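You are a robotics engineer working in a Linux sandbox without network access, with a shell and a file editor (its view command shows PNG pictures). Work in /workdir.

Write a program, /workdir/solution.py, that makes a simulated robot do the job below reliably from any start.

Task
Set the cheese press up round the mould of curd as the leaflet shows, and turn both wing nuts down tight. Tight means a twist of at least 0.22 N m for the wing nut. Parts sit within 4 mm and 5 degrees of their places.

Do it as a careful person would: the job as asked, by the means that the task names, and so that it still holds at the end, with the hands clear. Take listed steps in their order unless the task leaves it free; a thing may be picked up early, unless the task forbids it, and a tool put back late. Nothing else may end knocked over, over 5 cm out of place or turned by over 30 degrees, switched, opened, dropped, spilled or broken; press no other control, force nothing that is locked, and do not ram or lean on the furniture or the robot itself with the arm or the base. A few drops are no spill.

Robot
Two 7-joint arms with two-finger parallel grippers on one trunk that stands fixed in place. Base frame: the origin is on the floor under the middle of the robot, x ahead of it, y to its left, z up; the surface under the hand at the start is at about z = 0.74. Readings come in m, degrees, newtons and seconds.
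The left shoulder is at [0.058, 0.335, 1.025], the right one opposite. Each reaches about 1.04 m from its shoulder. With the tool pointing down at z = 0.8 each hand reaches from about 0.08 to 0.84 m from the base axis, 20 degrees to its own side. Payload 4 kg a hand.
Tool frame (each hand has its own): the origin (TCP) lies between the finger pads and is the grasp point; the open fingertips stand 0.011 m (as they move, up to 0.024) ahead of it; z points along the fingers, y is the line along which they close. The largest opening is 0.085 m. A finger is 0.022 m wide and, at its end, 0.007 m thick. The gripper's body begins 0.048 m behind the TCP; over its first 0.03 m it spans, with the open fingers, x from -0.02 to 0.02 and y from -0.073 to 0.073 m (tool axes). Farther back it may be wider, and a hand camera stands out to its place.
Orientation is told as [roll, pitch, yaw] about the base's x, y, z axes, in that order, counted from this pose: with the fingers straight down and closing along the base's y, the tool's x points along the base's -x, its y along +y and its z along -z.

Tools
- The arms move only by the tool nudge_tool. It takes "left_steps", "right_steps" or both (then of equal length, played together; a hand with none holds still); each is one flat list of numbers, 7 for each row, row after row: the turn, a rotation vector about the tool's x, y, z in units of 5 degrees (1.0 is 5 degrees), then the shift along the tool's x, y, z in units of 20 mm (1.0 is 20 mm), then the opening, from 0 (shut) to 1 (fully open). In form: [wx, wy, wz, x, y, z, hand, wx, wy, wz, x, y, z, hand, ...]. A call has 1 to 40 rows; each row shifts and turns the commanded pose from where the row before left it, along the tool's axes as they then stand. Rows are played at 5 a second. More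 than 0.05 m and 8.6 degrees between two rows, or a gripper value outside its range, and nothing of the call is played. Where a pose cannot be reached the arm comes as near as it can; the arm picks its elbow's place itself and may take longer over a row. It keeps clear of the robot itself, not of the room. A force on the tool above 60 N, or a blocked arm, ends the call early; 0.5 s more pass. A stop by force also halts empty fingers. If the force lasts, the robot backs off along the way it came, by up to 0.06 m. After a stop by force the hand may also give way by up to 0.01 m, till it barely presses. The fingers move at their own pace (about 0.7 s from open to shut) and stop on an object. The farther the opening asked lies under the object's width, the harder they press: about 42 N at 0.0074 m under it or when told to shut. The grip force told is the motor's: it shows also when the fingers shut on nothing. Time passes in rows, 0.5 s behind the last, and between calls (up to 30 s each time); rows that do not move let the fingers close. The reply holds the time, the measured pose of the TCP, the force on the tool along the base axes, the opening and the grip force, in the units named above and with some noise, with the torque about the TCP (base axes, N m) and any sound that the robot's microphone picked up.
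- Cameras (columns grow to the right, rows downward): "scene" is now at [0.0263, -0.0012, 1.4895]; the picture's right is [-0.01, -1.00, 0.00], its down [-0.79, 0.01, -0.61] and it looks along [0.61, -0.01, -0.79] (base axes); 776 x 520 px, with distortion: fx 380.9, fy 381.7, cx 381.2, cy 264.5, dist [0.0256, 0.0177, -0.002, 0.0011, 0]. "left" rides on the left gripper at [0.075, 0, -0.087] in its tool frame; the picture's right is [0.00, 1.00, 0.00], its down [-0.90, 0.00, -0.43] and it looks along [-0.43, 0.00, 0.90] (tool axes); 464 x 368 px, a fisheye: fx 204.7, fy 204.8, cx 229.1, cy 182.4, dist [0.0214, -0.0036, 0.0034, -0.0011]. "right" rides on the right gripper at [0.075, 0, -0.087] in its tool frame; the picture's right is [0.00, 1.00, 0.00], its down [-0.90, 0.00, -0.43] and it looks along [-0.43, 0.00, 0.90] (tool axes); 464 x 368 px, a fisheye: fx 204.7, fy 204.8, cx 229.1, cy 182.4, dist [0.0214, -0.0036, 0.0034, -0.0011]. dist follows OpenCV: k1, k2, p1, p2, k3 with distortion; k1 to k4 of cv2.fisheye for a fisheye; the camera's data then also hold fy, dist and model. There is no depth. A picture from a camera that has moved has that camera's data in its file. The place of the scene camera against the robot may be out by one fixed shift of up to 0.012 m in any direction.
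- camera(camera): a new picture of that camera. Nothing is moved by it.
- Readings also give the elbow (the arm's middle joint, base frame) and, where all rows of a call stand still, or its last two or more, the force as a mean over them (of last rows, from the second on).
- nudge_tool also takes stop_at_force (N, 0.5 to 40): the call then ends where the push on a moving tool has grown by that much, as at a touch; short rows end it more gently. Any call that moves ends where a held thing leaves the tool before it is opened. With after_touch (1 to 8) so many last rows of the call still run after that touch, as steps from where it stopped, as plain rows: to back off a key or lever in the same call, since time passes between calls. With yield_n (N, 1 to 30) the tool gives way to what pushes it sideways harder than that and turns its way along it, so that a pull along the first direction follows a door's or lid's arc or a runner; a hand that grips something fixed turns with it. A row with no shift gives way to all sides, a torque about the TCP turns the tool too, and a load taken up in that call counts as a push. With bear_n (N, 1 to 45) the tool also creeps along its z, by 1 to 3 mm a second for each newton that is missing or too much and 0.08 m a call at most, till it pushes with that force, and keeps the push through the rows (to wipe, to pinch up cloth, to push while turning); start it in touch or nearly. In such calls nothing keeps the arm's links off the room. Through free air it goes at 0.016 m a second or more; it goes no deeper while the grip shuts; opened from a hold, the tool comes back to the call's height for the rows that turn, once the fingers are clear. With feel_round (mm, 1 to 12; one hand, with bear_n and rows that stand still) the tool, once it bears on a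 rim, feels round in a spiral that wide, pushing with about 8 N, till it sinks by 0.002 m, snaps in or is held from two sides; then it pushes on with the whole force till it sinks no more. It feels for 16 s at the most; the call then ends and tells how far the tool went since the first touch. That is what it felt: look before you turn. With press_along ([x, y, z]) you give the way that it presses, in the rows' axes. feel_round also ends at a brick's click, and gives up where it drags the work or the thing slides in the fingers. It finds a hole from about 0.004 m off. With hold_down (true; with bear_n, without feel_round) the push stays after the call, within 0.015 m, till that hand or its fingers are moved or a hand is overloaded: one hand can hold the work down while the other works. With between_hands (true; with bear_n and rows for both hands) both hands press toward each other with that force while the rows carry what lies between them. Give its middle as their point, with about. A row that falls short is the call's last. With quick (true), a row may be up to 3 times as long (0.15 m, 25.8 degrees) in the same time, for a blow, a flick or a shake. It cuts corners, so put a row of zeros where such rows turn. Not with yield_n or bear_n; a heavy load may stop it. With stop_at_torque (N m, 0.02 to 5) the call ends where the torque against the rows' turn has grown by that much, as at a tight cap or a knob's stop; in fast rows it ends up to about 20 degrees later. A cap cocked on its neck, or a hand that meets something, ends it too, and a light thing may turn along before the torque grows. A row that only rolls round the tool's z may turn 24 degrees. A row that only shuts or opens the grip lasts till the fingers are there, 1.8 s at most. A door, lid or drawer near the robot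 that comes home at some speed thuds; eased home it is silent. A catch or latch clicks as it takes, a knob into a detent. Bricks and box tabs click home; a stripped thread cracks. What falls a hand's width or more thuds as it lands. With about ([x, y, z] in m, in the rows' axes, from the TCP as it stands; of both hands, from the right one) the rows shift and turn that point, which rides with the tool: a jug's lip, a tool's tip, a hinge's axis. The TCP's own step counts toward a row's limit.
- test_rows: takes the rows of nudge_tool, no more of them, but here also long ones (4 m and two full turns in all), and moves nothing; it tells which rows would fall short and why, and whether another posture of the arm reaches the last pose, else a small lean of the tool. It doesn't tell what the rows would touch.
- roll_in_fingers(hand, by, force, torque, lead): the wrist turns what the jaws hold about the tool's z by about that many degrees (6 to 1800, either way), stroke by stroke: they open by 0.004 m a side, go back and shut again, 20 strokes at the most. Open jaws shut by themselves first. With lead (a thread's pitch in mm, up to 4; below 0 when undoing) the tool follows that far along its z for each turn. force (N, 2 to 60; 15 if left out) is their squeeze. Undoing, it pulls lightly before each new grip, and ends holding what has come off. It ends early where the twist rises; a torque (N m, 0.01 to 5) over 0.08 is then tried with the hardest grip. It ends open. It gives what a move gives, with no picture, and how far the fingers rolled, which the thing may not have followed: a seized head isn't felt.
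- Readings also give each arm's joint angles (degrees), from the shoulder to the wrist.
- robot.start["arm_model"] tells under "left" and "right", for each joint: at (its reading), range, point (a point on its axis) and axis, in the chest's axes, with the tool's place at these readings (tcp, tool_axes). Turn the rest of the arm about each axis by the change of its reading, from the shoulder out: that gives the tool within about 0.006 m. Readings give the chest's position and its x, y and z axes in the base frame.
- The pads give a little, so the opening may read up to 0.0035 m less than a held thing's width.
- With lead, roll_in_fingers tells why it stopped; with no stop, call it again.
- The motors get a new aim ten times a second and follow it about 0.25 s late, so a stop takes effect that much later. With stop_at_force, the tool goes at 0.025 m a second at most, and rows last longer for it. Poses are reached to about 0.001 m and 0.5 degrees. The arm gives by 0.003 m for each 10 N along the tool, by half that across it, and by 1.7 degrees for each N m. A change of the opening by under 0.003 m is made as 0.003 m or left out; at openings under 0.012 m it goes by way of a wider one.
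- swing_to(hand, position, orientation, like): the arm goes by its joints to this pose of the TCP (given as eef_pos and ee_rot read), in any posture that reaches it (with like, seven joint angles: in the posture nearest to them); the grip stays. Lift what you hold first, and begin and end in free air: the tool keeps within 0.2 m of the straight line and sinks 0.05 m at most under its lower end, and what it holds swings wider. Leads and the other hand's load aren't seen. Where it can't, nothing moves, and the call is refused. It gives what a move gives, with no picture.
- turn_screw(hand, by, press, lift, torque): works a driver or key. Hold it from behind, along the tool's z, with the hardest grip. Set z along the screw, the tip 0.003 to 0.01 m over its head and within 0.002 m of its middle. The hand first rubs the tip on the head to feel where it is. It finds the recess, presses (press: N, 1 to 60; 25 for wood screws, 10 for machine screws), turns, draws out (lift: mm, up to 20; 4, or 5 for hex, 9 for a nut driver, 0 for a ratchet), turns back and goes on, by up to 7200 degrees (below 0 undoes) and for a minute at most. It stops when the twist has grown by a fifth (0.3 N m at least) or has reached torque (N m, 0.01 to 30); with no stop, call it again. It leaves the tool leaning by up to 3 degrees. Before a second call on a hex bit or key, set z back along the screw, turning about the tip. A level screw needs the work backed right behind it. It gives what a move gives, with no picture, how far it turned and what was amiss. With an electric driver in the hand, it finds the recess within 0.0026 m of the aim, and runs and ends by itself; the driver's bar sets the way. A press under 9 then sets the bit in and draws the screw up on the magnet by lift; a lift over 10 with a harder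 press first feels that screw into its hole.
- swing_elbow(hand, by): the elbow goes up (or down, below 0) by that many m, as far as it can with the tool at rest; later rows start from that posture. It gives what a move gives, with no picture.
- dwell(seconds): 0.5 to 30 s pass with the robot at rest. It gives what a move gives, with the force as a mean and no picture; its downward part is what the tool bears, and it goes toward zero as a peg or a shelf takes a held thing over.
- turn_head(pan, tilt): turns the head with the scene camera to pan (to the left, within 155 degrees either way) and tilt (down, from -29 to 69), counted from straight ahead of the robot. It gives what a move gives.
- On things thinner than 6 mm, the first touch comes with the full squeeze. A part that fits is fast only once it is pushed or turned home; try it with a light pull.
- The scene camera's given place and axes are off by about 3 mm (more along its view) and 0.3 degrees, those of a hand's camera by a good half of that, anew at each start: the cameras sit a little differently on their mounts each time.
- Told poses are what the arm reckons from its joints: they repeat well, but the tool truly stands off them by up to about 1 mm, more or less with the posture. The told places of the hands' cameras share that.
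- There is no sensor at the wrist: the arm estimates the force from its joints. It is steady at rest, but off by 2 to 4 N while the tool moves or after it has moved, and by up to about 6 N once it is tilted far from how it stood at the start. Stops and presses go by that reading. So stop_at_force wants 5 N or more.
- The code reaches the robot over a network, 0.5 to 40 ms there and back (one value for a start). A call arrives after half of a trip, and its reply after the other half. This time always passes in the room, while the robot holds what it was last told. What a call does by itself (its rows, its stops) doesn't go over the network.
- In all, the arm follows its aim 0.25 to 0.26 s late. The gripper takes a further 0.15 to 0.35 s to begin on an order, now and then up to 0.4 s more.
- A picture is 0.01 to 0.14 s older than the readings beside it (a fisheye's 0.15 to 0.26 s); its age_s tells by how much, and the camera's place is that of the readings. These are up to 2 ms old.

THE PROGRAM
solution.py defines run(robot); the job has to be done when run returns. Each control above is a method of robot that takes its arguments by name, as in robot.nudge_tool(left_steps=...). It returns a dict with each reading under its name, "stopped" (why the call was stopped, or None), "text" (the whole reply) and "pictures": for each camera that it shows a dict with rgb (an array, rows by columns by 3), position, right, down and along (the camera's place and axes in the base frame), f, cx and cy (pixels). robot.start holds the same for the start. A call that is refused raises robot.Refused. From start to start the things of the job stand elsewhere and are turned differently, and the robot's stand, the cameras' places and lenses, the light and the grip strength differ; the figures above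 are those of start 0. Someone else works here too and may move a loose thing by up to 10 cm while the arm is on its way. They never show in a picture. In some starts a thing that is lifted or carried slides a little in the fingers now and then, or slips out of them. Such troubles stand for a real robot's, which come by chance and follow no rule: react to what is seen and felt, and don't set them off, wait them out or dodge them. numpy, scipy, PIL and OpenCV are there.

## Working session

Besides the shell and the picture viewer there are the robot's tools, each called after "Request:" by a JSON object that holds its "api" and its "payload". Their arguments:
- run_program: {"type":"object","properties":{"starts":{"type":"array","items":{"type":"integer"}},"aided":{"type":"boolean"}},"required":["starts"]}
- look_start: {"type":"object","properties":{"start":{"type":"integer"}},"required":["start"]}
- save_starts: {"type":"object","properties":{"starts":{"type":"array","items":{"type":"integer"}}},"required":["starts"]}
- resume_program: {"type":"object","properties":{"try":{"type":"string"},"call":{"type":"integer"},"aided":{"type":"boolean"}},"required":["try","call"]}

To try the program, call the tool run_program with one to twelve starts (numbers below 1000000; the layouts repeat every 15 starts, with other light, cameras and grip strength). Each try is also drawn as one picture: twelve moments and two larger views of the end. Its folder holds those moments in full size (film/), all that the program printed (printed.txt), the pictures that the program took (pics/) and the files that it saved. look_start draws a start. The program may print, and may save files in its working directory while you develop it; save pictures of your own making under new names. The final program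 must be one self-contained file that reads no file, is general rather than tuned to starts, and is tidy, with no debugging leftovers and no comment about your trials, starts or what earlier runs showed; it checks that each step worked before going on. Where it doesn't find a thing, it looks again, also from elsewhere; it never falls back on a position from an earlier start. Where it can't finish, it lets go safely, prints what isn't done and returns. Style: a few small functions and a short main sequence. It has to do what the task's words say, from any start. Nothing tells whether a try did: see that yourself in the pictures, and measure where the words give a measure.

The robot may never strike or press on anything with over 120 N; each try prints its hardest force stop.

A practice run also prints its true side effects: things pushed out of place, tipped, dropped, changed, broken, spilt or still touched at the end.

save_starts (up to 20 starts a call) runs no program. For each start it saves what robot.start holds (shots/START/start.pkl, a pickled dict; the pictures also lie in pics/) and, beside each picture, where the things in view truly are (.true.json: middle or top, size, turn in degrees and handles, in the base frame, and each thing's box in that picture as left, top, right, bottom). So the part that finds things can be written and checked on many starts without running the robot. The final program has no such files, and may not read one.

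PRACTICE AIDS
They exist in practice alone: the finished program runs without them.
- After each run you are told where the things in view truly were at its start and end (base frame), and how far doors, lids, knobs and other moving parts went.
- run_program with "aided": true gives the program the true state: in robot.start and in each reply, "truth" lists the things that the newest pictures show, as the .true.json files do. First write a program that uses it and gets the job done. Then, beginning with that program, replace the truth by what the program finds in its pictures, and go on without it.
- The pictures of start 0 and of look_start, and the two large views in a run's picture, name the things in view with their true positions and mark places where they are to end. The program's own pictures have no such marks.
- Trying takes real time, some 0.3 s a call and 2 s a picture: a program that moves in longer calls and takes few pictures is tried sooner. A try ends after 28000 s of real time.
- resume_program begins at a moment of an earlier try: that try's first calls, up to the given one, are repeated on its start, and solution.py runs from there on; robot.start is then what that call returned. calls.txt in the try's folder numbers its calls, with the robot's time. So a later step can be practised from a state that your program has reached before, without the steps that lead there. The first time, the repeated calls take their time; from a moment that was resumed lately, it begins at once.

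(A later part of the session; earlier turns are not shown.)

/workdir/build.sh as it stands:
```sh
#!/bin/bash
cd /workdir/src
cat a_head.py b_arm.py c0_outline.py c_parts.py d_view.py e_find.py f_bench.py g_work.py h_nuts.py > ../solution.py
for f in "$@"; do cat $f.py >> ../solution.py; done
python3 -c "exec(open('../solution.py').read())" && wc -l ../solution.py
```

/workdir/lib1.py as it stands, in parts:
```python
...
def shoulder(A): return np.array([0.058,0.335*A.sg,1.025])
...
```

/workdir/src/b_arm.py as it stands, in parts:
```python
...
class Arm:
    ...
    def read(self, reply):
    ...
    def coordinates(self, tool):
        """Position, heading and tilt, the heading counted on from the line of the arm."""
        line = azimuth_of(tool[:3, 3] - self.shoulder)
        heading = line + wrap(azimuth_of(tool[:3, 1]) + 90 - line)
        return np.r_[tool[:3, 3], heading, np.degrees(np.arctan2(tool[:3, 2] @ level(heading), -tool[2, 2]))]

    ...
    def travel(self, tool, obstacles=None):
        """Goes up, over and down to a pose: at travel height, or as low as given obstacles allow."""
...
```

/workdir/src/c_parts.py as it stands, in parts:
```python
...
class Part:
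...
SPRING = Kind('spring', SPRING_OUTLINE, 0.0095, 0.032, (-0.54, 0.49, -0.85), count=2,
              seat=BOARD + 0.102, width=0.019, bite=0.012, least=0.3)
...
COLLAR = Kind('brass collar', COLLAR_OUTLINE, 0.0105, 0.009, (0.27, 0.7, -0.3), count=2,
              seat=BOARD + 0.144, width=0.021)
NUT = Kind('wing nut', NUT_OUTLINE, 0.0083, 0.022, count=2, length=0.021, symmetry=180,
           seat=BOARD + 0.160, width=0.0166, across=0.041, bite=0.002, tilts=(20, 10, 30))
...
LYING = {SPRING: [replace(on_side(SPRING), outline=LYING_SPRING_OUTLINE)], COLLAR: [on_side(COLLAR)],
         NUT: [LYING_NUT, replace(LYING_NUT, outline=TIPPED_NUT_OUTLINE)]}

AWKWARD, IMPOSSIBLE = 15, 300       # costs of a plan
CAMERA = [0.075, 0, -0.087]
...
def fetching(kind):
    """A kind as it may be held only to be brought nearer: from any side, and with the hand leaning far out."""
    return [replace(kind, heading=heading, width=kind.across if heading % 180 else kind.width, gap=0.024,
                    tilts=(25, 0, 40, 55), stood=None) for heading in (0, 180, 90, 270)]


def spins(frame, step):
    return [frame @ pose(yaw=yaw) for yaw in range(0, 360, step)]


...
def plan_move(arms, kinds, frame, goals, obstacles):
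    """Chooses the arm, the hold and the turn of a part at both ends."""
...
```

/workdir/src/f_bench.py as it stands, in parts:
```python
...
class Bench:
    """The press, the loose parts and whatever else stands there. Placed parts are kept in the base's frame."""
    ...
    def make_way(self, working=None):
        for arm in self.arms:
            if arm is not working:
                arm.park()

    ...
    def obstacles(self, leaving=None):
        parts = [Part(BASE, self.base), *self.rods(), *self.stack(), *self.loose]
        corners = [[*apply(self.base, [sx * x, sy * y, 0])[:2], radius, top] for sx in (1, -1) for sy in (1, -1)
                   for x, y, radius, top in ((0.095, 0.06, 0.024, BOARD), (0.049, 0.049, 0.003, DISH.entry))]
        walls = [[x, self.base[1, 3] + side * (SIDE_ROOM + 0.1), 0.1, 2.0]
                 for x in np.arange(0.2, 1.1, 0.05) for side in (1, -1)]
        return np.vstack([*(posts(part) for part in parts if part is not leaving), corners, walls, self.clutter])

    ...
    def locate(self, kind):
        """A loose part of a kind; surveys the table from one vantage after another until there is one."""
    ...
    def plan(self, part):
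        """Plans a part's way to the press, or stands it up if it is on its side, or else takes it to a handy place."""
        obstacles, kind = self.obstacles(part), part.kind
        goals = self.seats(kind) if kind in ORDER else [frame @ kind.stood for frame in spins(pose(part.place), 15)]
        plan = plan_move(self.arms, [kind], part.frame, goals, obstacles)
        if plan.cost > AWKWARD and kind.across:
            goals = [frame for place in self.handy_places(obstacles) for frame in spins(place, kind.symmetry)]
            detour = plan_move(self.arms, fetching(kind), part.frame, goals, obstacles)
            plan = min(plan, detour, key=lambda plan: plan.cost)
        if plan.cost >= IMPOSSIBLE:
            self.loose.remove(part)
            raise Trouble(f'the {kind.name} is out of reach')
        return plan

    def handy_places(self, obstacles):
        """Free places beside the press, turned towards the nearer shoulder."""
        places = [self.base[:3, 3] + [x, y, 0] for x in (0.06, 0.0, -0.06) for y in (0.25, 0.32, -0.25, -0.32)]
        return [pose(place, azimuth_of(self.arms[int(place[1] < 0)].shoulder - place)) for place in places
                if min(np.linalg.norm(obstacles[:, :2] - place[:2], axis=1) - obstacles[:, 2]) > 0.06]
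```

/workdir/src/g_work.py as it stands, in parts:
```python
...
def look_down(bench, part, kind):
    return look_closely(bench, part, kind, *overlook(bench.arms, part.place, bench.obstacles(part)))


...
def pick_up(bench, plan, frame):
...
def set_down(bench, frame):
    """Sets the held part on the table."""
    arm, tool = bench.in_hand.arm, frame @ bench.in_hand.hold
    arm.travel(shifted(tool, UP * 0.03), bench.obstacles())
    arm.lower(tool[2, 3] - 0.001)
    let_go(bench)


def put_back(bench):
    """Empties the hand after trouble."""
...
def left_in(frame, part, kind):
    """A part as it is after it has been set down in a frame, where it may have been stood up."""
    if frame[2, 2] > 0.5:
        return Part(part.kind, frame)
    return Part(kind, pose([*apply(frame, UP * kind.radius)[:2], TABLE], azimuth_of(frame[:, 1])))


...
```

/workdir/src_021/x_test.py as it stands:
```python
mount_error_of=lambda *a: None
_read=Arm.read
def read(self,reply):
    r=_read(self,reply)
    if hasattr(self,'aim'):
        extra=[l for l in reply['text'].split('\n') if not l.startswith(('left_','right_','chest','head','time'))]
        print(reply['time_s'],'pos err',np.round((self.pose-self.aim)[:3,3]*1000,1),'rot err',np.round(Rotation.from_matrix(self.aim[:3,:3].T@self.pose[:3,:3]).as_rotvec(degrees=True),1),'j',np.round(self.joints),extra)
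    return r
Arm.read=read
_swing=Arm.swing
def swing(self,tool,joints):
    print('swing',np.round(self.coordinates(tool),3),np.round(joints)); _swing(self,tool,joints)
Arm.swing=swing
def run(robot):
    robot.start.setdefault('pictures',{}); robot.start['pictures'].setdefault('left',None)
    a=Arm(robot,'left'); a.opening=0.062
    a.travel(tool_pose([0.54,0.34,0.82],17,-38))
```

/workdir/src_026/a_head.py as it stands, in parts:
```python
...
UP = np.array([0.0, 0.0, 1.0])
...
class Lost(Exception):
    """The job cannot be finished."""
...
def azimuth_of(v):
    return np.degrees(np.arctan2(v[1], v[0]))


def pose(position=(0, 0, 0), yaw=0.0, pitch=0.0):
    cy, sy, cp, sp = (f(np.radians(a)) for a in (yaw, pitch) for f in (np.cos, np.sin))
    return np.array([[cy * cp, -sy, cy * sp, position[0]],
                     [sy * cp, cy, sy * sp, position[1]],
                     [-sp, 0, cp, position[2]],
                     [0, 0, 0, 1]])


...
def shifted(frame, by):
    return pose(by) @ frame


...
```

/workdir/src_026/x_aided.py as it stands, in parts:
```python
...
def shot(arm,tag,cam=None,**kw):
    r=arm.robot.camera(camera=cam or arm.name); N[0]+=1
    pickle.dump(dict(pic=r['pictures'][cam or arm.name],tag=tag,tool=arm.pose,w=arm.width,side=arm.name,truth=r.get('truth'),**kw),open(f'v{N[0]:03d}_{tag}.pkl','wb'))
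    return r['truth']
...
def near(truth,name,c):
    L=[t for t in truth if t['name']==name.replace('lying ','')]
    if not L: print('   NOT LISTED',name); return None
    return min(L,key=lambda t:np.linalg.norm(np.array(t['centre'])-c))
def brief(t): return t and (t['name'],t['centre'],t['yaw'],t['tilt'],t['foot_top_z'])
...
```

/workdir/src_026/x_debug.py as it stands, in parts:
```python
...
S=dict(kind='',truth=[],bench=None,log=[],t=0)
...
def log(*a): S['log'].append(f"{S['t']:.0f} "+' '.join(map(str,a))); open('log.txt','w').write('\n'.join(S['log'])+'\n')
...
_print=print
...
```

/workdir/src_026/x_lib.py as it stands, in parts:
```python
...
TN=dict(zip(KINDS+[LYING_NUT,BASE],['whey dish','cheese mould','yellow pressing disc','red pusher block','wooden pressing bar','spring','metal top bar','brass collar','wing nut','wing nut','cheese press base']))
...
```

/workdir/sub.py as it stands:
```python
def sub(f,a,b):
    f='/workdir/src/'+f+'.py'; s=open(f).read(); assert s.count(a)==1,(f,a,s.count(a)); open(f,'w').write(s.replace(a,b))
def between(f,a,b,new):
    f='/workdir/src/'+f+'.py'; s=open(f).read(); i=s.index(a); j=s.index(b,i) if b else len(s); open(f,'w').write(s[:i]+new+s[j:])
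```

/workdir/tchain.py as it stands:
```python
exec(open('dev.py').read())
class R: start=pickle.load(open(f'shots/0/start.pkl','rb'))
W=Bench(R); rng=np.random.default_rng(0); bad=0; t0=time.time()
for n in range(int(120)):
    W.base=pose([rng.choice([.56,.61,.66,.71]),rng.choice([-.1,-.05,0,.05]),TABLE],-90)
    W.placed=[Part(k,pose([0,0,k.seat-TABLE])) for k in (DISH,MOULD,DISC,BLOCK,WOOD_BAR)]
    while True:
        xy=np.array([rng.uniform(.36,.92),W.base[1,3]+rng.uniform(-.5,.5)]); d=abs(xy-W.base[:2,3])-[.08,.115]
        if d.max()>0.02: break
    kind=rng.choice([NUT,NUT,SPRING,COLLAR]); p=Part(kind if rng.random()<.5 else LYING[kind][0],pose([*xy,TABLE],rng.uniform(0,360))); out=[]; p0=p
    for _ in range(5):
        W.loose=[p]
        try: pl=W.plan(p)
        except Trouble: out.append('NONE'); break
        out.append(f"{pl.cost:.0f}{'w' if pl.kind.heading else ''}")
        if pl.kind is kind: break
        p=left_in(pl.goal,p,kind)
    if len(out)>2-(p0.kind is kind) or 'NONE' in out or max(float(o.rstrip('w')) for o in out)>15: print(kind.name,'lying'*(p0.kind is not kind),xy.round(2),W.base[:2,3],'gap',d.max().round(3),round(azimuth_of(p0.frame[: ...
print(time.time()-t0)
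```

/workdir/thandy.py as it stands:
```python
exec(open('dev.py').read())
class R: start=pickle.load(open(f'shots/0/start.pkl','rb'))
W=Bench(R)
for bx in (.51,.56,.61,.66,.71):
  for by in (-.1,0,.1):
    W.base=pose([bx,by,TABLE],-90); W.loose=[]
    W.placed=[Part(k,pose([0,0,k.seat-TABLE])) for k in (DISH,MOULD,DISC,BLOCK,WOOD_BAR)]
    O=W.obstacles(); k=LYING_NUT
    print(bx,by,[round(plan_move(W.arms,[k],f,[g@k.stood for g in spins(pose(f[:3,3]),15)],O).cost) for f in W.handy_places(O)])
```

```bash
cd /workdir && cat > ed3.py <<'E'
from sub import *
sub('f_bench',"""        \"\"\"Free places beside the press, turned towards the nearer shoulder.\"\"\"
        places = [self.base[:3, 3] + [x, y, 0] for x in (0.06, 0.0, -0.06) for y in (0.25, 0.32, -0.25, -0.32)]
""","""        \"\"\"Free places beside the press, at an easy distance and turned towards the nearer shoulder.\"\"\"
        middle = self.base[:3, 3]
        places = [middle + [np.clip(x - middle[0], -0.12, 0.12), y, 0]
                  for x in (0.70, 0.64, 0.58) for y in (0.25, 0.32, -0.25, -0.32)]
""")
sub('f_bench',"plan = min(plan, detour, key=lambda plan: plan.cost)","plan = detour if detour.cost + AWKWARD < plan.cost else plan")
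sub('c_parts',"AWKWARD, IMPOSSIBLE = 15, 300","AWKWARD, IMPOSSIBLE = 14, 300")
E
python ed3.py && python thandy.py && timeout 290 python tchain.py | awk -F"'" '{print NF, $0}' | sort -n -r | head -12; cat src/x_test.py
```

```text
0.51 -0.1 [1, 5, 5, 5, 1, 5, 5, 5, 1, 8, 7, 7]
0.51 0 [5, 5, 5, 5, 5, 5, 5, 5, 8, 7, 8, 7]
0.51 0.1 [5, 5, 1, 5, 5, 5, 1, 5, 7, 7, 1, 8]
0.56 -0.1 [0, 6, 4, 4, 1, 7, 7, 5, 1, 7, 12, 7]
0.56 0 [6, 4, 6, 4, 6, 5, 6, 5, 9, 7, 9, 7]
0.56 0.1 [4, 4, 0, 6, 7, 5, 1, 7, 12, 7, 1, 7]
0.61 -0.1 [0, 6, 4, 4, 1, 5, 10, 5, 1, 7, 10, 7]
0.61 0 [5, 7, 5, 7, 6, 6, 6, 6, 7, 7, 7, 7]
0.61 0.1 [4, 4, 0, 6, 10, 5, 1, 5, 10, 7, 1, 7]
0.66 -0.1 [0, 4, 8, 7, 1, 5, 7, 5, 1, 7, 7, 7]
0.66 0 [5, 5, 5, 5, 5, 5, 5, 5, 7, 7, 7, 7]
0.66 0.1 [8, 7, 0, 4, 7, 5, 1, 5, 7, 7, 1, 7]
0.71 -0.1 [0, 4, 5, 7, 1, 5, 5, 5, 1, 6, 7, 7]
0.71 0 [5, 5, 5, 5, 5, 5, 5, 5, 6, 7, 6, 7]
0.71 0.1 [5, 7, 0, 4, 5, 5, 1, 5, 7, 7, 1, 6]
7 wing nut lying [0.91 0.42] [ 0.56 -0.05] gap 0.359 -31 ['233', '7', '1']
7 wing nut lying [0.9  0.07] [ 0.56 -0.1 ] gap 0.264 -57 ['14w', '4', '0']
7 wing nut lying [0.9  0.01] [0.61 0.05] gap 0.209 11 ['203', '7', '1']
7 wing nut lying [0.87 0.17] [ 0.56 -0.1 ] gap 0.231 46 ['10w', '0', '0']
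7 wing nut lying [0.86 0.51] [0.71 0.05] gap 0.346 -60 ['9w', '5', '0']
7 wing nut lying [0.86 0.13] [0.61 0.05] gap 0.172 -155 ['1', '4', '0']
7 wing nut lying [0.85 0.21] [ 0.61 -0.1 ] gap 0.197 -15 ['13', '7', '1']
7 wing nut lying [0.75 0.22] [ 0.56 -0.1 ] gap 0.206 -56 ['4w', '0', '0']
7 wing nut lying [0.7  0.24] [0.66 0.05] gap 0.079 -96 ['0w', '6', '0']
7 wing nut lying [ 0.88 -0.13] [ 0.71 -0.05] gap 0.089 -121 ['1', '10w', '0']
7 wing nut lying [ 0.83 -0.28] [0.56 0.05] gap 0.212 -15 ['12', '7', '1']
7 wing nut lying [ 0.81 -0.15] [ 0.66 -0.1 ] gap 0.072 -76 ['9w', '7', '0']

def tip(bench,nut):
    k=replace(WINGS,grips=((0.016,0),),symmetry=360,bite=0.004)
    plan=plan_move(bench.arms,Part(k,nut.frame),[nut.frame],bench.obstacles(nut))
    if not plan or plan.cost>100: return
    arm,tool=plan.arm,plan.source@plan.hold; bench.make_way(arm); arm.opening=0.024
    arm.travel(shifted(tool,UP*0.025)); arm.lower(tool[2,3]); arm.move(shifted(arm.aim,UP*0.008),step=0.001)
def run(robot):
    bench=Bench(robot); S['bench']=bench; S['kind']='nut'
    bench.locate(NUT); L=LYING[NUT]; k=0
    for nut in [p for p in bench.loose if p.kind is L]:
      try:
        for n in range(3):
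            def again(nut):
                look_down(bench,nut,NUT); c=[p for p in bench.loose if p.kind.name==NUT.name and np.linalg.norm(p.place-nut.place)<0.08]
                if not c or c[0].kind is NUT: raise Lost('lost or upright')
                return c[0]
            nut=again(nut); k+=1
            if k%2: tip(bench,nut); nut=again(nut)
            elif n==0: press_level(bench,nut); nut=again(nut)
            plan=bench.plan(nut); arm=plan.arm; bench.make_way(arm); arm.travel(shifted(plan.source@plan.hold,UP*0.06))
            try:
                pick_up(bench,plan,plan.source); w=arm.width; bench.loose.remove(nut); set_down(bench,plan.goal)
                t=near(shot(arm,'up'),'wing nut',nut.place); log('RESULT',w,brief(t)); bench.loose.append(nut)
                if t['tilt']<5 and n<2:
                    arm.travel(shifted(plan.goal@plan.hold,UP*0.06)); pick_up(bench,plan,plan.goal); bench.loose.remove(nut); set_down(bench,shifted(plan.source,UP*0.003)); bench.loose.append(nut)
            except Trouble as t:
                log('RESULT',t); put_back(bench)
                if nut not in bench.loose: bench.loose.append(nut)
      except (Lost,Trouble) as t: log('RESULT',t)
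    _print('t',S['t'])
```

```bash
cd /workdir && cat > ed4.py <<'E'
from sub import *
sub('f_bench',"""            goals = [frame for place in self.handy_places(obstacles) for frame in spins(place, kind.symmetry)]
            detour = plan_move(self.arms, fetching(kind), part.frame, goals, obstacles)
""","""            detour = plan_move(self.arms, fetching(kind), part.frame, self.handy_places(obstacles), obstacles)
""")
between('f_bench',"    def handy_places",None,'''    def handy_places(self, obstacles):
        """Free places beside the press, at an easy distance and in line with the nearer shoulder."""
        middle = self.base[:3, 3]
        places = [middle + [np.clip(x - middle[0], -0.12, 0.12), y, 0]
                  for x in (0.70, 0.64, 0.58) for y in (0.25, 0.32, -0.25, -0.32)]
        return [pose(place, azimuth_of(self.arms[int(place[1] < 0)].shoulder - place) + turn)
                for place in places for turn in (0, 180)
                if min(np.linalg.norm(obstacles[:, :2] - place[:2], axis=1) - obstacles[:, 2]) > 0.06]
''')
E
python ed4.py && python thandy.py && timeout 290 python tchain.py | awk -F"'" '{print NF, $0}' | sort -n -r | head -22
```

```text
0.51 -0.1 [1, 300, 5, 175, 5, 167, 5, 170, 1, 300, 5, 175, 5, 167, 5, 170, 1, 11, 8, 5, 7, 4, 7, 3]
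0.51 0 [5, 170, 5, 166, 5, 170, 5, 166, 5, 170, 5, 166, 5, 170, 5, 166, 8, 5, 7, 4, 8, 5, 7, 4]
0.51 0.1 [5, 167, 5, 170, 1, 300, 5, 175, 5, 167, 5, 170, 1, 300, 5, 175, 7, 4, 7, 3, 1, 11, 8, 5]
0.56 -0.1 [0, 300, 6, 300, 4, 300, 4, 300, 1, 300, 7, 300, 7, 175, 5, 229, 1, 11, 7, 4, 12, 9, 7, 3]
0.56 0 [6, 300, 4, 300, 6, 300, 4, 300, 6, 228, 5, 174, 6, 228, 5, 174, 9, 6, 7, 4, 9, 6, 7, 4]
0.56 0.1 [4, 300, 4, 300, 0, 300, 6, 300, 7, 175, 5, 229, 1, 300, 7, 300, 12, 9, 7, 3, 1, 11, 7, 4]
0.61 -0.1 [0, 300, 6, 300, 4, 300, 4, 300, 1, 300, 5, 300, 10, 175, 5, 229, 1, 11, 7, 3, 10, 6, 7, 4]
0.61 0 [5, 300, 7, 300, 5, 300, 7, 300, 6, 228, 6, 174, 6, 228, 6, 174, 7, 4, 7, 4, 7, 4, 7, 4]
0.61 0.1 [4, 300, 4, 300, 0, 300, 6, 300, 10, 175, 5, 229, 1, 300, 5, 300, 10, 6, 7, 4, 1, 11, 7, 3]
0.66 -0.1 [0, 300, 4, 300, 8, 300, 7, 300, 1, 300, 5, 300, 7, 174, 5, 229, 1, 11, 7, 3, 7, 4, 7, 3]
0.66 0 [5, 300, 5, 300, 5, 300, 5, 300, 5, 228, 5, 174, 5, 228, 5, 174, 7, 3, 7, 3, 7, 3, 7, 3]
0.66 0.1 [8, 300, 7, 300, 0, 300, 4, 300, 7, 174, 5, 229, 1, 300, 5, 300, 7, 4, 7, 3, 1, 11, 7, 3]
0.71 -0.1 [0, 300, 4, 300, 5, 300, 7, 300, 1, 300, 5, 300, 5, 174, 5, 228, 1, 47, 6, 5, 7, 3, 7, 4]
0.71 0 [5, 300, 5, 300, 5, 300, 5, 300, 5, 228, 5, 174, 5, 228, 5, 174, 6, 4, 7, 3, 6, 4, 7, 3]
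0.71 0.1 [5, 300, 7, 300, 0, 300, 4, 300, 5, 174, 5, 228, 1, 300, 5, 300, 7, 3, 7, 4, 1, 47, 6, 5]
11 wing nut lying [0.91 0.42] [ 0.56 -0.05] gap 0.359 -31 ['38', '0', '0', '0', '0']
11 wing nut lying [0.9  0.01] [0.61 0.05] gap 0.209 11 ['8', '0', '0', '0', '0']
11 wing nut lying [0.87 0.17] [ 0.56 -0.1 ] gap 0.231 46 ['4', '0', '0', '0', '0']
11 wing nut lying [0.86 0.51] [0.71 0.05] gap 0.346 -60 ['9w', '0', '0', '0', '0']
11 wing nut lying [0.85 0.21] [ 0.61 -0.1 ] gap 0.197 -15 ['1', '0', '0', '0', '0']
11 wing nut lying [0.75 0.22] [ 0.56 -0.1 ] gap 0.206 -56 ['1', '0', '0', '0', '0']
11 wing nut lying [ 0.83 -0.28] [0.56 0.05] gap 0.212 -15 ['1', '0', '0', '0', '0']
11 wing nut lying [ 0.81 -0.15] [ 0.66 -0.1 ] gap 0.072 -76 ['9w', '0', '0', '0', '0']
11 wing nut lying [ 0.65 -0.19] [0.66 0.  ] gap 0.075 -24 ['0', '0', '0', '0', '0']
7 wing nut lying [0.9  0.07] [ 0.56 -0.1 ] gap 0.264 -57 ['14w', '4', '0']
7 wing nut lying [0.86 0.13] [0.61 0.05] gap 0.172 -155 ['1', '4', '0']
7 wing nut lying [0.7  0.24] [0.66 0.05] gap 0.079 -96 ['0w', '6', '0']
7 wing nut lying [ 0.88 -0.13] [ 0.71 -0.05] gap 0.089 -121 ['1', '10w', '0']
7 wing nut lying [ 0.68 -0.18] [0.61 0.  ] gap 0.063 122 ['0w', '5', '0']
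7 wing nut lying [ 0.67 -0.49] [0.71 0.  ] gap 0.373 -102 ['0w', '5', '0']
7 wing nut lying [ 0.43 -0.31] [ 0.61 -0.1 ] gap 0.1 -161 ['1w', '4', '0']
7 spring lying [0.91 0.07] [0.66 0.  ] gap 0.169 -80 ['13w', '5', '0']
7 spring lying [ 0.86 -0.4 ] [0.66 0.05] gap 0.337 -76 ['9w', '4', '0']
7 spring lying [ 0.66 -0.14] [0.71 0.  ] gap 0.03 -159 ['10w', '4', '0']
7 brass collar lying [0.72 0.12] [0.56 0.  ] gap 0.082 -7 ['1', '6', '0']
7 brass collar lying [ 0.88 -0.35] [0.56 0.  ] gap 0.237 -109 ['9w', '6', '0']
7 brass collar lying [ 0.85 -0.46] [ 0.56 -0.05] gap 0.298 -72 ['9w', '5', '0']
```

```bash
cd /workdir && cat > ed5.py <<'E'
from sub import *
between('f_bench',"    def handy_places",None,'''    def handy_places(self, obstacles):
        """Free places beside the press, in line with the nearer shoulder, from which a part is easily taken."""
        frames, middle = [], self.base[:3, 3]
        for (x, turn), y in product([(0.70, 0), (0.64, 0), (0.58, 0), (0.57, 180)], (0.25, 0.32, -0.25, -0.32)):
            place = middle + [np.clip(x - middle[0], -0.14, 0.12), y, 0]
            if min(np.linalg.norm(obstacles[:, :2] - place[:2], axis=1) - obstacles[:, 2]) > 0.06:
                frames.append(pose(place, azimuth_of(self.arms[int(y < 0)].shoulder - place) + turn))
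        return frames
''')
E
python ed5.py && python thandy.py | sort -k3 | head -4 && timeout 290 python tchain.py | awk -F"'" '{print NF, $0}' | sort -n -r | head -30;  timeout 280 python tplan.py | cut -c1-260 | sed 's/ish.*lar//'
```

```text
0.71 -0.1 [0, 4, 5, 7, 1, 5, 5, 5, 1, 7, 7, 7, 5, 3, 4, 4]
0.66 -0.1 [0, 4, 8, 7, 1, 5, 7, 5, 1, 7, 7, 7, 5, 3, 4, 4]
0.61 -0.1 [0, 6, 4, 4, 1, 5, 10, 5, 1, 7, 10, 7, 5, 3, 6, 4]
0.56 -0.1 [0, 6, 4, 4, 1, 7, 7, 5, 1, 7, 12, 7, 6, 4, 5, 4]
7 wing nut lying [0.91 0.42] [ 0.56 -0.05] gap 0.359 -31 ['43', '5', '1']
7 wing nut lying [0.9  0.07] [ 0.56 -0.1 ] gap 0.264 -57 ['14w', '4', '0']
7 wing nut lying [0.9  0.01] [0.61 0.05] gap 0.209 11 ['13', '4', '1']
7 wing nut lying [0.87 0.17] [ 0.56 -0.1 ] gap 0.231 46 ['5', '6', '0']
7 wing nut lying [0.86 0.51] [0.71 0.05] gap 0.346 -60 ['9w', '5', '0']
7 wing nut lying [0.86 0.13] [0.61 0.05] gap 0.172 -155 ['1', '4w', '0']
7 wing nut lying [0.85 0.21] [ 0.61 -0.1 ] gap 0.197 -15 ['2', '3', '1']
7 wing nut lying [0.75 0.22] [ 0.56 -0.1 ] gap 0.206 -56 ['2', '4', '1']
7 wing nut lying [0.7  0.24] [0.66 0.05] gap 0.079 -96 ['0w', '6', '0']
7 wing nut lying [ 0.88 -0.13] [ 0.71 -0.05] gap 0.089 -121 ['1', '10w', '0']
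7 wing nut lying [ 0.83 -0.28] [0.56 0.05] gap 0.212 -15 ['1', '5', '1']
7 wing nut lying [ 0.81 -0.15] [ 0.66 -0.1 ] gap 0.072 -76 ['9w', '7', '0']
7 wing nut lying [ 0.68 -0.18] [0.61 0.  ] gap 0.063 122 ['0w', '5', '0']
7 wing nut lying [ 0.67 -0.49] [0.71 0.  ] gap 0.373 -102 ['0w', '5', '0']
7 wing nut lying [ 0.65 -0.19] [0.66 0.  ] gap 0.075 -24 ['0', '4', '1']
7 wing nut lying [ 0.43 -0.31] [ 0.61 -0.1 ] gap 0.1 -161 ['1w', '4', '0']
7 spring lying [0.91 0.07] [0.66 0.  ] gap 0.169 -80 ['13w', '5', '0']
7 spring lying [ 0.86 -0.4 ] [0.66 0.05] gap 0.337 -76 ['9w', '4', '0']
7 spring lying [ 0.66 -0.14] [0.71 0.  ] gap 0.03 -159 ['10w', '4', '0']
7 brass collar lying [0.72 0.12] [0.56 0.  ] gap 0.082 -7 ['1', '6', '0']
7 brass collar lying [ 0.88 -0.35] [0.56 0.  ] gap 0.237 -109 ['9w', '6', '0']
7 brass collar lying [ 0.85 -0.46] [ 0.56 -0.05] gap 0.298 -72 ['9w', '5', '0']
5 wing nut  [0.92 0.23] [ 0.66 -0.05] gap 0.18 55 ['10w', '0']
5 wing nut  [0.91 0.23] [ 0.56 -0.05] gap 0.267 97 ['11w', '0']
5 wing nut  [0.84 0.1 ] [ 0.66 -0.1 ] gap 0.104 -84 ['9w', '0']
5 wing nut  [0.79 0.11] [0.66 0.  ] gap 0.047 -102 ['10w', '0']
5 wing nut  [0.6  0.01] [0.71 0.  ] gap 0.028 -79 ['10w', '0']
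5 wing nut  [ 0.91 -0.07] [0.66 0.  ] gap 0.172 -45 ['12w', '0']
5 wing nut  [ 0.89 -0.05] [ 0.56 -0.05] gap 0.255 -137 ['4w', '0']
5 wing nut  [ 0.86 -0.46] [ 0.61 -0.05] gap 0.299 63 ['9w', '0']
0 2 [0.61 0.  ] -90  l0/25 | nutL r4/-30 | nut r1/10 | nutL l4/-38 | nut l0/20 [('r', 0), ('l', 0)]
1 2 [0.61 0.  ] -90  l0/25 | nutL r3/-30 | nut r0/10 | nutL l4/-30 | nut l0/20 [('r', 0), ('l', 0)]
2 2 [ 0.61 -0.05] -90  l1/25 | nutL r2/52 | nut r0/10 | nutL l1/-38 | nut l0/20 [('r', 0), ('l', 0)]
3 2 [0.61 0.  ] -90  l0/25 | nutL r11/40 | nutL r7/-38 | nut r0/10 | nutL l0/-0 | nutL l4/-30 | nut l1/20 [('r', 0), ('l', 0)]
4 2 [ 0.61 -0.05] -90  r0/25 | nutL r9/-30 | nut r0/20 | nutL l4/-38 | nut l0/20 [('r', 0), ('l', 0)]
5 2 [ 0.71 -0.05] -90  l0/25 | nutL r0/-0 | nutL r4/-30 | nut r1/10 | nutL l29/40 | nutL l4/-30 | nut l0/20 [('r', 3), ('l', 6)]
6 2 [ 0.51 -0.05] -90  r0/25 | nutL r4/-38 | nut r2/10 | nutL l14/-30 | nut l2/10 [('l', 0), ('l', 0)]
7 2 [ 0.56 -0.1 ] -90  l0/25 | nutL r7/-30 | nut r1/20 | nutL l2/-38 | nut l0/10 [('r', 0), ('l', 0)]
8 2 [ 0.56 -0.1 ] -90  l0/25 | nutL r1/52 | nut r0/20 | nutL l4/-38 | nut l1/20 [('r', 0), ('l', 0)]
9 2 [0.66 0.1 ] -90  l0/25 | nutL r3/-38 | nut r0/20 | nutL l1/-0 | nutL l8/-30 | nut l0/10 [('l', 3), ('l', 0)]
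10 2 [ 0.61 -0.05] -90  r0/25 | nutL r3/52 | nut r3/10 | nutL l4/-38 | nut l1/20 [('r', 0), ('l', 0)]
11 2 [0.56 0.  ] -90  l0/25 | nutL r4/-38 | nut r1/20 | nutL l5/-30 | nut l2/10 [('l', 0), ('l', 0)]
12 2 [0.71 0.05] -90  l0/25 | nutL r4/-38 | nut r1/20 | nutL l3/-30 | nut l1/10 [('r', 6), ('l', 3)]
13 2 [ 0.56 -0.1 ] -90  l0/25 | nutL r2/52 | nut r0/10 | nutL l10/-30 | nut l1/20 [('r', 0), ('l', 0)]
14 2 [0.66 0.  ] -90  l0/25 | nutL l3/-30 | nut r0/20 | nutL l7/-30 | nut l0/20 [('r', 0), ('l', 0)]
```

```bash
cd /workdir && cat > src/x_test.py <<'E'

def force(bench,part,kind,which):
    seen=look_down(bench,part,kind)
    if not seen: raise Lost('not seen')
    O=bench.obstacles(seen); plan=plan_move(bench.arms,[fetching(seen.kind)[k] for k in which],seen.frame,bench.handy_places(O),O)
    if plan.cost>100: log('RESULT no plan'); return seen
    a=plan.arm; c=a.coordinates(plan.source@plan.hold); log('force',seen.kind is kind,which,a.name,round(plan.cost),np.round(c,2))
    bench.make_way(a); a.travel(shifted(plan.source@plan.hold,UP*0.06))
    pick_up(bench,plan,plan.source); w=a.width; bench.loose.remove(seen); set_down(bench,plan.goal)
    p=left_in(plan.goal,seen,kind); bench.loose.append(p)
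    t=near(shot(a,'up'),TN[kind],p.place); log('RESULT',kind.name,'upright' if seen.kind is kind else 'lying',which,w,np.round(p.place,3),round(azimuth_of(p.frame[:,0])),brief(t))
    return p
def run(robot):
    bench=Bench(robot); S['bench']=bench; S['kind']='nut'
    bench.locate(NUT)
    for nut in [p for p in bench.loose if p.kind.name==NUT.name]:
      try:
        nut=force(bench,nut,NUT,(2,3))
        nut=force(bench,nut,NUT,(0,1))
        nut=look_down(bench,nut,NUT); plan=bench.plan(nut); arm=plan.arm; bench.make_way(arm); arm.travel(shifted(plan.source@plan.hold,UP*0.06))
        pick_up(bench,plan,plan.source); bench.loose.remove(nut); set_down(bench,plan.goal); nut=left_in(plan.goal,nut,NUT); bench.loose.append(nut)
        nut=force(bench,nut,NUT,(2,3))
        nut=force(bench,nut,NUT,(0,1))
      except (Lost,Trouble) as t: log('RESULT',t); put_back(bench)
    for kind in (SPRING,COLLAR):
      try:
        p=look_down(bench,bench.locate(kind),kind); way=LYING[kind][0]; O=bench.obstacles(p)
        hs=[f@pose(UP*0.003) for f in bench.handy_places(O)]
        back=plan_move(bench.arms,[way],hs[0],[f@way.stood for f in spins(p.frame,15)],O)
        plan=replace(back,source=back.goal,goal=back.source); arm=plan.arm; bench.make_way(arm); arm.travel(shifted(plan.source@plan.hold,UP*0.06))
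        pick_up(bench,plan,plan.source); bench.loose.remove(p); set_down(bench,plan.goal); p=Part(way,plan.goal@pose(-UP*0.003)); bench.loose.append(p)
        p=force(bench,p,kind,(2,3))
      except (Lost,Trouble) as t: log('RESULT',t); put_back(bench)
    _print('t',S['t'])
E
./build.sh x_lib x_debug x_test
```

```text
1454 ../solution.py
```

Request:
{"api": "run_program", "payload": {"starts": [0,11,5], "aided": true}}

```text
start 0: the program ran to its end; ended at 386 s after 195 calls; force stops 0; side effects: none; picture: runs/027_start0/film.png
truly, at the start (base frame, m): whey dish middle [0.64, 0.205, 0.75], turned 88.0 degrees; cheese mould middle [0.749, -0.221, 0.77], turned -160.0 degrees; yellow pressing disc middle [0.461, 0.346, 0.755], turned -84.0 degrees; red pusher block middle [0.783, -0.086, 0.758], turned 134.0 degrees; wooden pressing bar middle [0.432, 0.169, 0.749], turned -89.0 degrees; metal top bar middle [0.478, -0.106, 0.745], turned -92.0 degrees; spring middle [0.747, 0.24, 0.756], turned 60.0 degrees; brass collar middle [0.636, 0.324, 0.744], turned -44.0 degrees; spring middle [0.768, -0.433, 0.756], turned 33.0 degrees; brass collar middle [0.544, -0.189, 0.744], turned -26.0 degrees; wing nut middle [0.733, 0.324, 0.748], turned -125.0 degrees; wing nut middle [0.586, -0.413, 0.748], turned 43.0 degrees; cheese press base middle [0.61, 0.0, 0.838], turned -90.0 degrees
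truly, at the end (base frame, m): whey dish middle [0.64, 0.205, 0.75], turned 88.0 degrees; cheese mould middle [0.749, -0.221, 0.77], turned -160.0 degrees; yellow pressing disc middle [0.461, 0.346, 0.755], turned -84.0 degrees; red pusher block middle [0.783, -0.086, 0.758], turned 134.0 degrees; wooden pressing bar middle [0.432, 0.169, 0.749], turned -89.0 degrees; metal top bar middle [0.478, -0.106, 0.745], turned -92.0 degrees; spring middle [0.7, -0.32, 0.749], turned -88.0 degrees; brass collar middle [0.636, 0.324, 0.744], turned -44.0 degrees; spring middle [0.768, -0.433, 0.756], turned 33.0 degrees; brass collar middle [0.544, -0.189, 0.744], turned -26.0 degrees; wing nut middle [0.729, 0.329, 0.748], turned -123.0 degrees; wing nut middle [0.681, -0.247, 0.748], turned 10.0 degrees; cheese press base middle [0.61, 0.0, 0.838], turned -90.0 degrees
t 386.4

start 11: the program crashed; ended at 470 s after 234 calls; force stops 0; side effects: none; picture: runs/027_start11/film.png
truly, at the start (base frame, m): whey dish middle [0.625, 0.237, 0.75], turned -95.0 degrees; cheese mould middle [0.663, -0.197, 0.77], turned -76.0 degrees; yellow pressing disc middle [0.471, 0.185, 0.755], turned -103.0 degrees; red pusher block middle [0.429, -0.068, 0.758], turned -133.0 degrees; wooden pressing bar middle [0.355, 0.145, 0.749], turned -86.0 degrees; metal top bar middle [0.432, -0.225, 0.745], turned 85.0 degrees; spring middle [0.35, 0.337, 0.756], turned 87.0 degrees; brass collar middle [0.65, 0.436, 0.744], turned -138.0 degrees; spring middle [0.685, -0.037, 0.756], turned 79.0 degrees; brass collar middle [0.513, -0.381, 0.744], turned -62.0 degrees; wing nut middle [0.468, 0.342, 0.748], turned -139.0 degrees; wing nut middle [0.553, -0.279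, 0.748], turned 18.0 degrees; cheese press base middle [0.56, 0.0, 0.838], turned -90.0 degrees; leaflet middle [0.837, 0.4, 0.873], turned -90.0 degrees
truly, at the end (base frame, m): whey dish middle [0.625, 0.237, 0.75], turned -95.0 degrees; cheese mould middle [0.663, -0.197, 0.77], turned -76.0 degrees; yellow pressing disc middle [0.471, 0.185, 0.755], turned -103.0 degrees; red pusher block middle [0.429, -0.068, 0.758], turned -133.0 degrees; wooden pressing bar middle [0.355, 0.145, 0.749], turned -86.0 degrees; metal top bar middle [0.432, -0.225, 0.745], turned 85.0 degrees; spring middle [0.58, -0.319, 0.749], turned -88.0 degrees; brass collar middle [0.65, 0.436, 0.744], turned -138.0 degrees; spring middle [0.685, -0.037, 0.756], turned 79.0 degrees; brass collar middle [0.513, -0.381, 0.744], turned -62.0 degrees; wing nut middle [0.684, -0.348, 0.751], turned -71.0 degrees; wing nut middle [0.694, -0.321, 0.751], turned -72.0 degrees; leaflet middle [0.837, 0.4, 0.873], turned -90.0 degrees; cheese press base middle [0.56, 0.0, 0.838], turned -90.0 degrees
Traceback (most recent call last):
  File "solution.py", line 1449, in run
    back=plan_move(bench.arms,[way],hs[0],[f@way.stood for f in spins(p.frame,15)],O)
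                                    ~~^^^
IndexError: list index out of range

start 5: the program crashed; ended at 360 s after 182 calls; force stops 0; side effects: none; picture: runs/027_start5/film.png
truly, at the start (base frame, m): whey dish middle [0.773, 0.215, 0.75], turned -82.0 degrees; cheese mould middle [0.78, -0.393, 0.77], turned 16.0 degrees; yellow pressing disc middle [0.627, 0.149, 0.755], turned -81.0 degrees; red pusher block middle [0.638, -0.278, 0.758], turned 158.0 degrees; wooden pressing bar middle [0.514, 0.222, 0.749], turned 87.0 degrees; metal top bar middle [0.544, -0.342, 0.745], turned 108.0 degrees; spring middle [0.639, 0.311, 0.756], turned -144.0 degrees; brass collar middle [0.634, 0.254, 0.744], turned 64.0 degrees; spring middle [0.761, -0.3, 0.756], turned 29.0 degrees; brass collar middle [0.606, -0.492, 0.744], turned -48.0 degrees; wing nut middle [0.845, 0.02, 0.748], turned -70.0 degrees; wing nut middle [0.645, -0.379, 0.748], turned 79.0 degrees
truly, at the end (base frame, m): whey dish middle [0.773, 0.215, 0.75], turned -82.0 degrees; cheese mould middle [0.78, -0.393, 0.77], turned 16.0 degrees; yellow pressing disc middle [0.627, 0.149, 0.755], turned -81.0 degrees; red pusher block middle [0.638, -0.278, 0.758], turned 158.0 degrees; wooden pressing bar middle [0.514, 0.222, 0.749], turned 87.0 degrees; metal top bar middle [0.544, -0.342, 0.745], turned 108.0 degrees; spring middle [0.639, 0.311, 0.756], turned -144.0 degrees; brass collar middle [0.634, 0.254, 0.744], turned 64.0 degrees; spring middle [0.761, -0.3, 0.756], turned 29.0 degrees; brass collar middle [0.606, -0.492, 0.744], turned -48.0 degrees; wing nut middle [0.845, 0.02, 0.751], turned 45.0 degrees; wing nut middle [0.634, -0.365, 0.748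], turned -93.0 degrees; cheese press base middle [0.71, -0.05, 0.838], turned -90.0 degrees; leaflet middle [1.045, 0.167, 0.873], turned -90.0 degrees
Traceback (most recent call last):
  File "solution.py", line 1449, in run
    back=plan_move(bench.arms,[way],hs[0],[f@way.stood for f in spins(p.frame,15)],O)
                                    ~~^^^
IndexError: list index out of range
```

```bash
cd /workdir; for s in 0 11 5; do echo == $s; grep -E "RESULT|force|STOP|SOUND|plan|lower" runs/027_start$s/log.txt | cut -c1-200; done
```

```text
== 0
71 force False (2, 3) right 9 [ 0.59 -0.42  0.76 43.24 -0.  ]
90    lower pick_up short 1.1 F [-1.6  0.  -0.5] w 0.0431 xy [ 586.5 -416. ]
106    lower set_down short 2.6 F [-0.2 -2.1  6.1] w 0.0176 xy [ 697.2 -320.5]
111 RESULT wing nut lying (2, 3) 0.0176 [ 0.7   -0.321  0.74 ] -179 ('wing nut', [0.696, -0.318, 0.748], -91.0, 90, [0.734, 0.762])
126 force False (0, 1) right 3 [ 0.69 -0.32  0.76 -1.53 -0.  ]
143    lower pick_up short -0.8 F [-0.2  0.9 -0.3] w 0.066 xy [ 693.2 -319.8]
157    lower set_down short 3.0 F [-2.1 -1.4  5.7] w 0.0416 xy [ 637.2 -250.7]
162 RESULT wing nut lying (0, 1) 0.0416 [ 0.64  -0.251  0.74 ] -172 ('wing nut', [0.641, -0.25, 0.748], -79.0, 90, [0.734, 0.762])
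170 plan wing nut right cost 6 from [ 0.63 -0.25] h -171 tilt -30 to [ 0.64 -0.27] h 105 tilt 60
196    lower pick_up short -0.6 F [-1.2 -2.  -2.2] w 0.0581 xy [ 632.  -252.5]
207 RESULT the fingers missed the wing nut
226 force False (2, 3) left 39 [ 0.73  0.32  0.76 55.45 40.  ]
240    lower pick_up short 0.1 F [-0.5 -1.3  1.9] w 0.0431 xy [727.6 319.1]
248 RESULT the fingers missed the wing nut
279    lower pick_up short -0.0 F [-0.6 -4.4 -3.7] w 0.0392 xy [729.4 236. ]
309    lower set_down short -1.6 F [-1.3 -1.7 -2. ] w 0.0187 xy [ 693.4 -319.9]
333 force False (2, 3) right 9 [ 0.7  -0.32  0.77 91.93 25.  ]
346    lower pick_up short -0.2 F [-0.4 -0.3  0.1] w 0.0561 xy [ 699.2 -323.1]
357    lower set_down short 0.1 F [-1.9  1.1  1. ] w 0.0319 xy [ 700.  -325.5]
361 RESULT spring lying (2, 3) 0.0319 [ 0.7   -0.321  0.74 ] -179 ('spring', [0.7, -0.32, 0.749], -88.0, 90, [0.736, 0.762])
383    lower pick_up short 4.1 F [-1.5  1.6  3.1] w 0.0416 xy [ 556.8 -202.6]
383 RESULT something is in the way beside the brass collar
== 11
122 force False (2, 3) right 50 [ 0.46  0.34  0.77 41.02 25.  ]
150    lower pick_up short -0.8 F [-0.5  2.1 -2.3] w 0.0432 xy [462.8 343.2]
175    lower set_down short 8.8 F [-1.9  0.7 -0.6] w 0.012 xy [ 679.2 -324.2]
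179 RESULT wing nut lying (2, 3) 0.0216 [ 0.682 -0.319  0.74 ] -179 ('wing nut', [0.674, -0.319, 0.748], -88.0, 90, [0.734, 0.762])
184 force False (0, 1) right 2 [ 0.67 -0.32  0.76  1.36 -0.  ]
201    lower pick_up short 0.2 F [-1.5  0.7 -0.4] w 0.066 xy [ 672.5 -318. ]
212    lower set_down short 2.4 F [-1.6  0.7  2.3] w 0.0408 xy [ 679.5 -319.2]
216 RESULT wing nut lying (0, 1) 0.0408 [ 0.682 -0.319  0.74 ] -179 ('wing nut', [0.681, -0.32, 0.748], -92.0, 90, [0.734, 0.762])
225 plan wing nut right cost 12 from [ 0.67 -0.32] h 178 tilt -38 to [ 0.67 -0.33] h 60 tilt 52
245    lower pick_up short -0.6 F [-0.8 -0.3 -2.5] w 0.0584 xy [ 673.1 -318.7]
253 STOP stopped (right hand): the held thing left the tool; the comm [0.6727, -0.3189, 0.803]
253 RESULT the right arm was stopped on its way
268 force False (2, 3) right 9 [ 0.55 -0.28  0.76 17.58 -0.  ]
284    lower pick_up short -0.8 F [-0.5 -0.7 -0.3] w 0.0432 xy [ 554.1 -280.2]
300    lower set_down short 18.2 F [-1.4 -0.3 -0.2] w 0.018 xy [ 679.4 -318.6]
305 RESULT wing nut lying (2, 3) 0.018 [ 0.682 -0.319  0.74 ] -179 ('wing nut', [0.694, -0.321, 0.751], -72.0, 0, [0.74, 0.762])
319 RESULT not seen
362    lower pick_up short -0.0 F [ 3.7  2.5 -1.1] w 0.0392 xy [352.9 324.3]
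388    lower set_down short -0.4 F [-0.9  6.   2.2] w 0.0192 xy [ 565.3 -318.9]
416 force False (2, 3) right 9 [ 0.58 -0.32  0.77 91.08 -0.  ]
429    lower pick_up short 0.3 F [-2.2  0.8 -0.9] w 0.0564 xy [ 578.6 -317.7]
448    lower set_down short 0.5 F [-1.5  0.4  2.8] w 0.032 xy [ 580.  -318.9]
452 RESULT spring lying (2, 3) 0.032 [ 0.58  -0.319  0.74 ] -178 ('spring', [0.58, -0.319, 0.749], -88.0, 90, [0.737, 0.761])
== 5
83 RESULT no plan
91 RESULT no plan
99 plan wing nut left cost 38 from [0.84 0.02] h 20 tilt 40 to [0.84 0.03] h 135 tilt -50
116    lower pick_up short 0.2 F [ 1.3 -0.7 -2.6] w 0.0584 xy [835.5  17.6]
143    lower set_down short 3.8 F [ 0.8 -1.1 -0.7] w 0.042 xy [834.6  31.7]
162 RESULT no plan
171 RESULT no plan
191 force False (2, 3) right 9 [ 0.65 -0.38  0.76 82.23 -0.  ]
213    lower pick_up short 0.4 F [-0.3 -1.4  0.7] w 0.0432 xy [ 648.3 -379.3]
231    lower set_down short 2.7 F [-1.3 -0.6  4.3] w 0.0176 xy [ 637.1 -368.3]
235 RESULT wing nut lying (2, 3) 0.0176 [ 0.64  -0.368  0.74 ] 177 ('wing nut', [0.636, -0.37, 0.748], -92.0, 90, [0.734, 0.762])
240 force False (0, 1) right 1 [ 0.63 -0.37  0.76  0.75 -0.  ]
257    lower pick_up short -1.0 F [-1.8 -1.1  1. ] w 0.0664 xy [ 631.6 -369.5]
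266    lower set_down short 2.9 F [-2.4  0.2  3.7] w 0.0412 xy [ 637.4 -368.2]
270 RESULT wing nut lying (0, 1) 0.0416 [ 0.64  -0.368  0.74 ] 177 ('wing nut', [0.641, -0.369, 0.748], -99.0, 90, [0.734, 0.762])
279 plan wing nut right cost 1 from [ 0.64 -0.37] h -7 tilt -0 to [ 0.64 -0.37] h -3 tilt -0
295    lower pick_up short 0.7 F [-1.3  0.3  0.8] w 0.0664 xy [ 637.  -368.2]
305    lower set_down short 3.2 F [-3.  -1.   6.3] w 0.0408 xy [ 637. -368.]
320 force False (2, 3) right 9 [  0.64  -0.36   0.77 -93.26  25.  ]
333    lower pick_up short -0.3 F [2.5 0.  0.9] w 0.0432 xy [ 637.6 -363.2]
342 RESULT the fingers missed the wing nut
```

```bash
cd /workdir && python - <<'E'
s=open('src/x_test.py').read()
i=s.index('def run(')
s=s[:i]+'''def run(robot):
    bench=Bench(robot); S['bench']=bench; S['kind']='nut'
    bench.locate(NUT); bench.loose=[p for p in bench.loose]
    for nut in [p for p in bench.loose if p.kind.name==NUT.name]:
      try:
        nut=look_down(bench,nut,NUT); plan=bench.plan(nut); arm=plan.arm; bench.make_way(arm); arm.travel(shifted(plan.source@plan.hold,UP*0.06))
        pick_up(bench,plan,plan.source); bench.loose.remove(nut); set_down(bench,plan.goal); nut=left_in(plan.goal,nut,NUT); bench.loose.append(nut)
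        for tilt in (0,2,3):
          for which in ((2,3),(0,1)):
            global fetching
            fetching=lambda k,t=tilt: [replace(f,tilts=f.tilts[t:t+1]) for f in _fetching(k)]
            nut=force(bench,nut,NUT,which)
        fetching=_fetching
      except (Lost,Trouble) as t: log('RESULT',t); put_back(bench); fetching=_fetching
    _print('t',S['t'])
_fetching=fetching
'''
open('src/x_test.py','w').write(s)
E
./build.sh x_lib x_debug x_test
```

```text
1448 ../solution.py
```

Request:
{"api": "run_program", "payload": {"starts": [0,1], "aided": true}}

```text
start 0: the program ran to its end; ended at 646 s after 361 calls; force stops 0; side effects: none; picture: runs/028_start0/film.png
truly, at the start (base frame, m): whey dish middle [0.64, 0.205, 0.75], turned 88.0 degrees; cheese mould middle [0.749, -0.221, 0.77], turned -160.0 degrees; yellow pressing disc middle [0.461, 0.346, 0.755], turned -84.0 degrees; red pusher block middle [0.783, -0.086, 0.758], turned 134.0 degrees; wooden pressing bar middle [0.432, 0.169, 0.749], turned -89.0 degrees; metal top bar middle [0.478, -0.106, 0.745], turned -92.0 degrees; spring middle [0.747, 0.24, 0.756], turned 60.0 degrees; brass collar middle [0.636, 0.324, 0.744], turned -44.0 degrees; spring middle [0.768, -0.433, 0.756], turned 33.0 degrees; brass collar middle [0.544, -0.189, 0.744], turned -26.0 degrees; wing nut middle [0.733, 0.324, 0.748], turned -125.0 degrees; wing nut middle [0.586, -0.413, 0.748], turned 43.0 degrees; cheese press base middle [0.61, 0.0, 0.838], turned -90.0 degrees
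truly, at the end (base frame, m): whey dish middle [0.64, 0.205, 0.75], turned 88.0 degrees; cheese mould middle [0.749, -0.221, 0.77], turned -160.0 degrees; yellow pressing disc middle [0.461, 0.346, 0.755], turned -84.0 degrees; red pusher block middle [0.783, -0.086, 0.758], turned 134.0 degrees; wooden pressing bar middle [0.432, 0.169, 0.749], turned -89.0 degrees; metal top bar middle [0.478, -0.106, 0.745], turned -92.0 degrees; spring middle [0.747, 0.24, 0.756], turned 60.0 degrees; brass collar middle [0.636, 0.324, 0.744], turned -44.0 degrees; spring middle [0.768, -0.433, 0.756], turned 33.0 degrees; brass collar middle [0.544, -0.189, 0.744], turned -26.0 degrees; wing nut middle [0.701, -0.321, 0.751], turned 3.0 degrees; wing nut middle [0.582, -0.25, 0.751], turned 12.0 degrees; lid middle [0.97, -0.53, 0.866], turned -90.0 degrees; stoneware jar middle [0.97, -0.53, 0.801], turned -90.0 degrees; cheese press base middle [0.61, 0.0, 0.838], turned -90.0 degrees
t 645.9

start 1: the program ran to its end; ended at 257 s after 135 calls; force stops 0; side effects: none; picture: runs/028_start1/film.png
truly, at the start (base frame, m): whey dish middle [0.681, 0.247, 0.75], turned -96.0 degrees; cheese mould middle [0.536, -0.422, 0.77], turned 97.0 degrees; yellow pressing disc middle [0.534, 0.212, 0.755], turned -87.0 degrees; red pusher block middle [0.475, 0.107, 0.758], turned 143.0 degrees; wooden pressing bar middle [0.417, 0.268, 0.749], turned 101.0 degrees; metal top bar middle [0.576, -0.25, 0.745], turned 31.0 degrees; spring middle [0.583, 0.342, 0.756], turned 96.0 degrees; brass collar middle [0.729, 0.368, 0.744], turned 63.0 degrees; spring middle [0.852, -0.248, 0.756], turned 172.0 degrees; brass collar middle [0.713, -0.176,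 0.744], turned -139.0 degrees; wing nut middle [0.662, 0.353, 0.748], turned 155.0 degrees; wing nut middle [0.64, -0.435, 0.748], turned -61.0 degrees; cheese press base middle [0.61, 0.0, 0.838], turned -90.0 degrees
truly, at the end (base frame, m): whey dish middle [0.681, 0.247, 0.75], turned -96.0 degrees; cheese mould middle [0.536, -0.422, 0.77], turned 97.0 degrees; yellow pressing disc middle [0.534, 0.212, 0.755], turned -87.0 degrees; red pusher block middle [0.475, 0.107, 0.758], turned 143.0 degrees; wooden pressing bar middle [0.417, 0.268, 0.749], turned 101.0 degrees; metal top bar middle [0.576, -0.25, 0.745], turned 31.0 degrees; spring middle [0.583, 0.342, 0.756], turned 96.0 degrees; brass collar middle [0.729, 0.368, 0.744], turned 63.0 degrees; spring middle [0.852, -0.248, 0.756], turned 172.0 degrees; brass collar middle [0.713, -0.176, 0.744], turned -139.0 degrees; wing nut middle [0.664, 0.354, 0.751], turned 75.0 degrees; wing nut middle [0.695, -0.32, 0.748], turned -83.0 degrees; lid middle [0.97, -0.53, 0.866], turned -90.0 degrees; stoneware jar middle [0.97, -0.53, 0.801], turned -90.0 degrees; cheese press base middle [0.61, 0.0, 0.838], turned -90.0 degrees
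t 257.4
```

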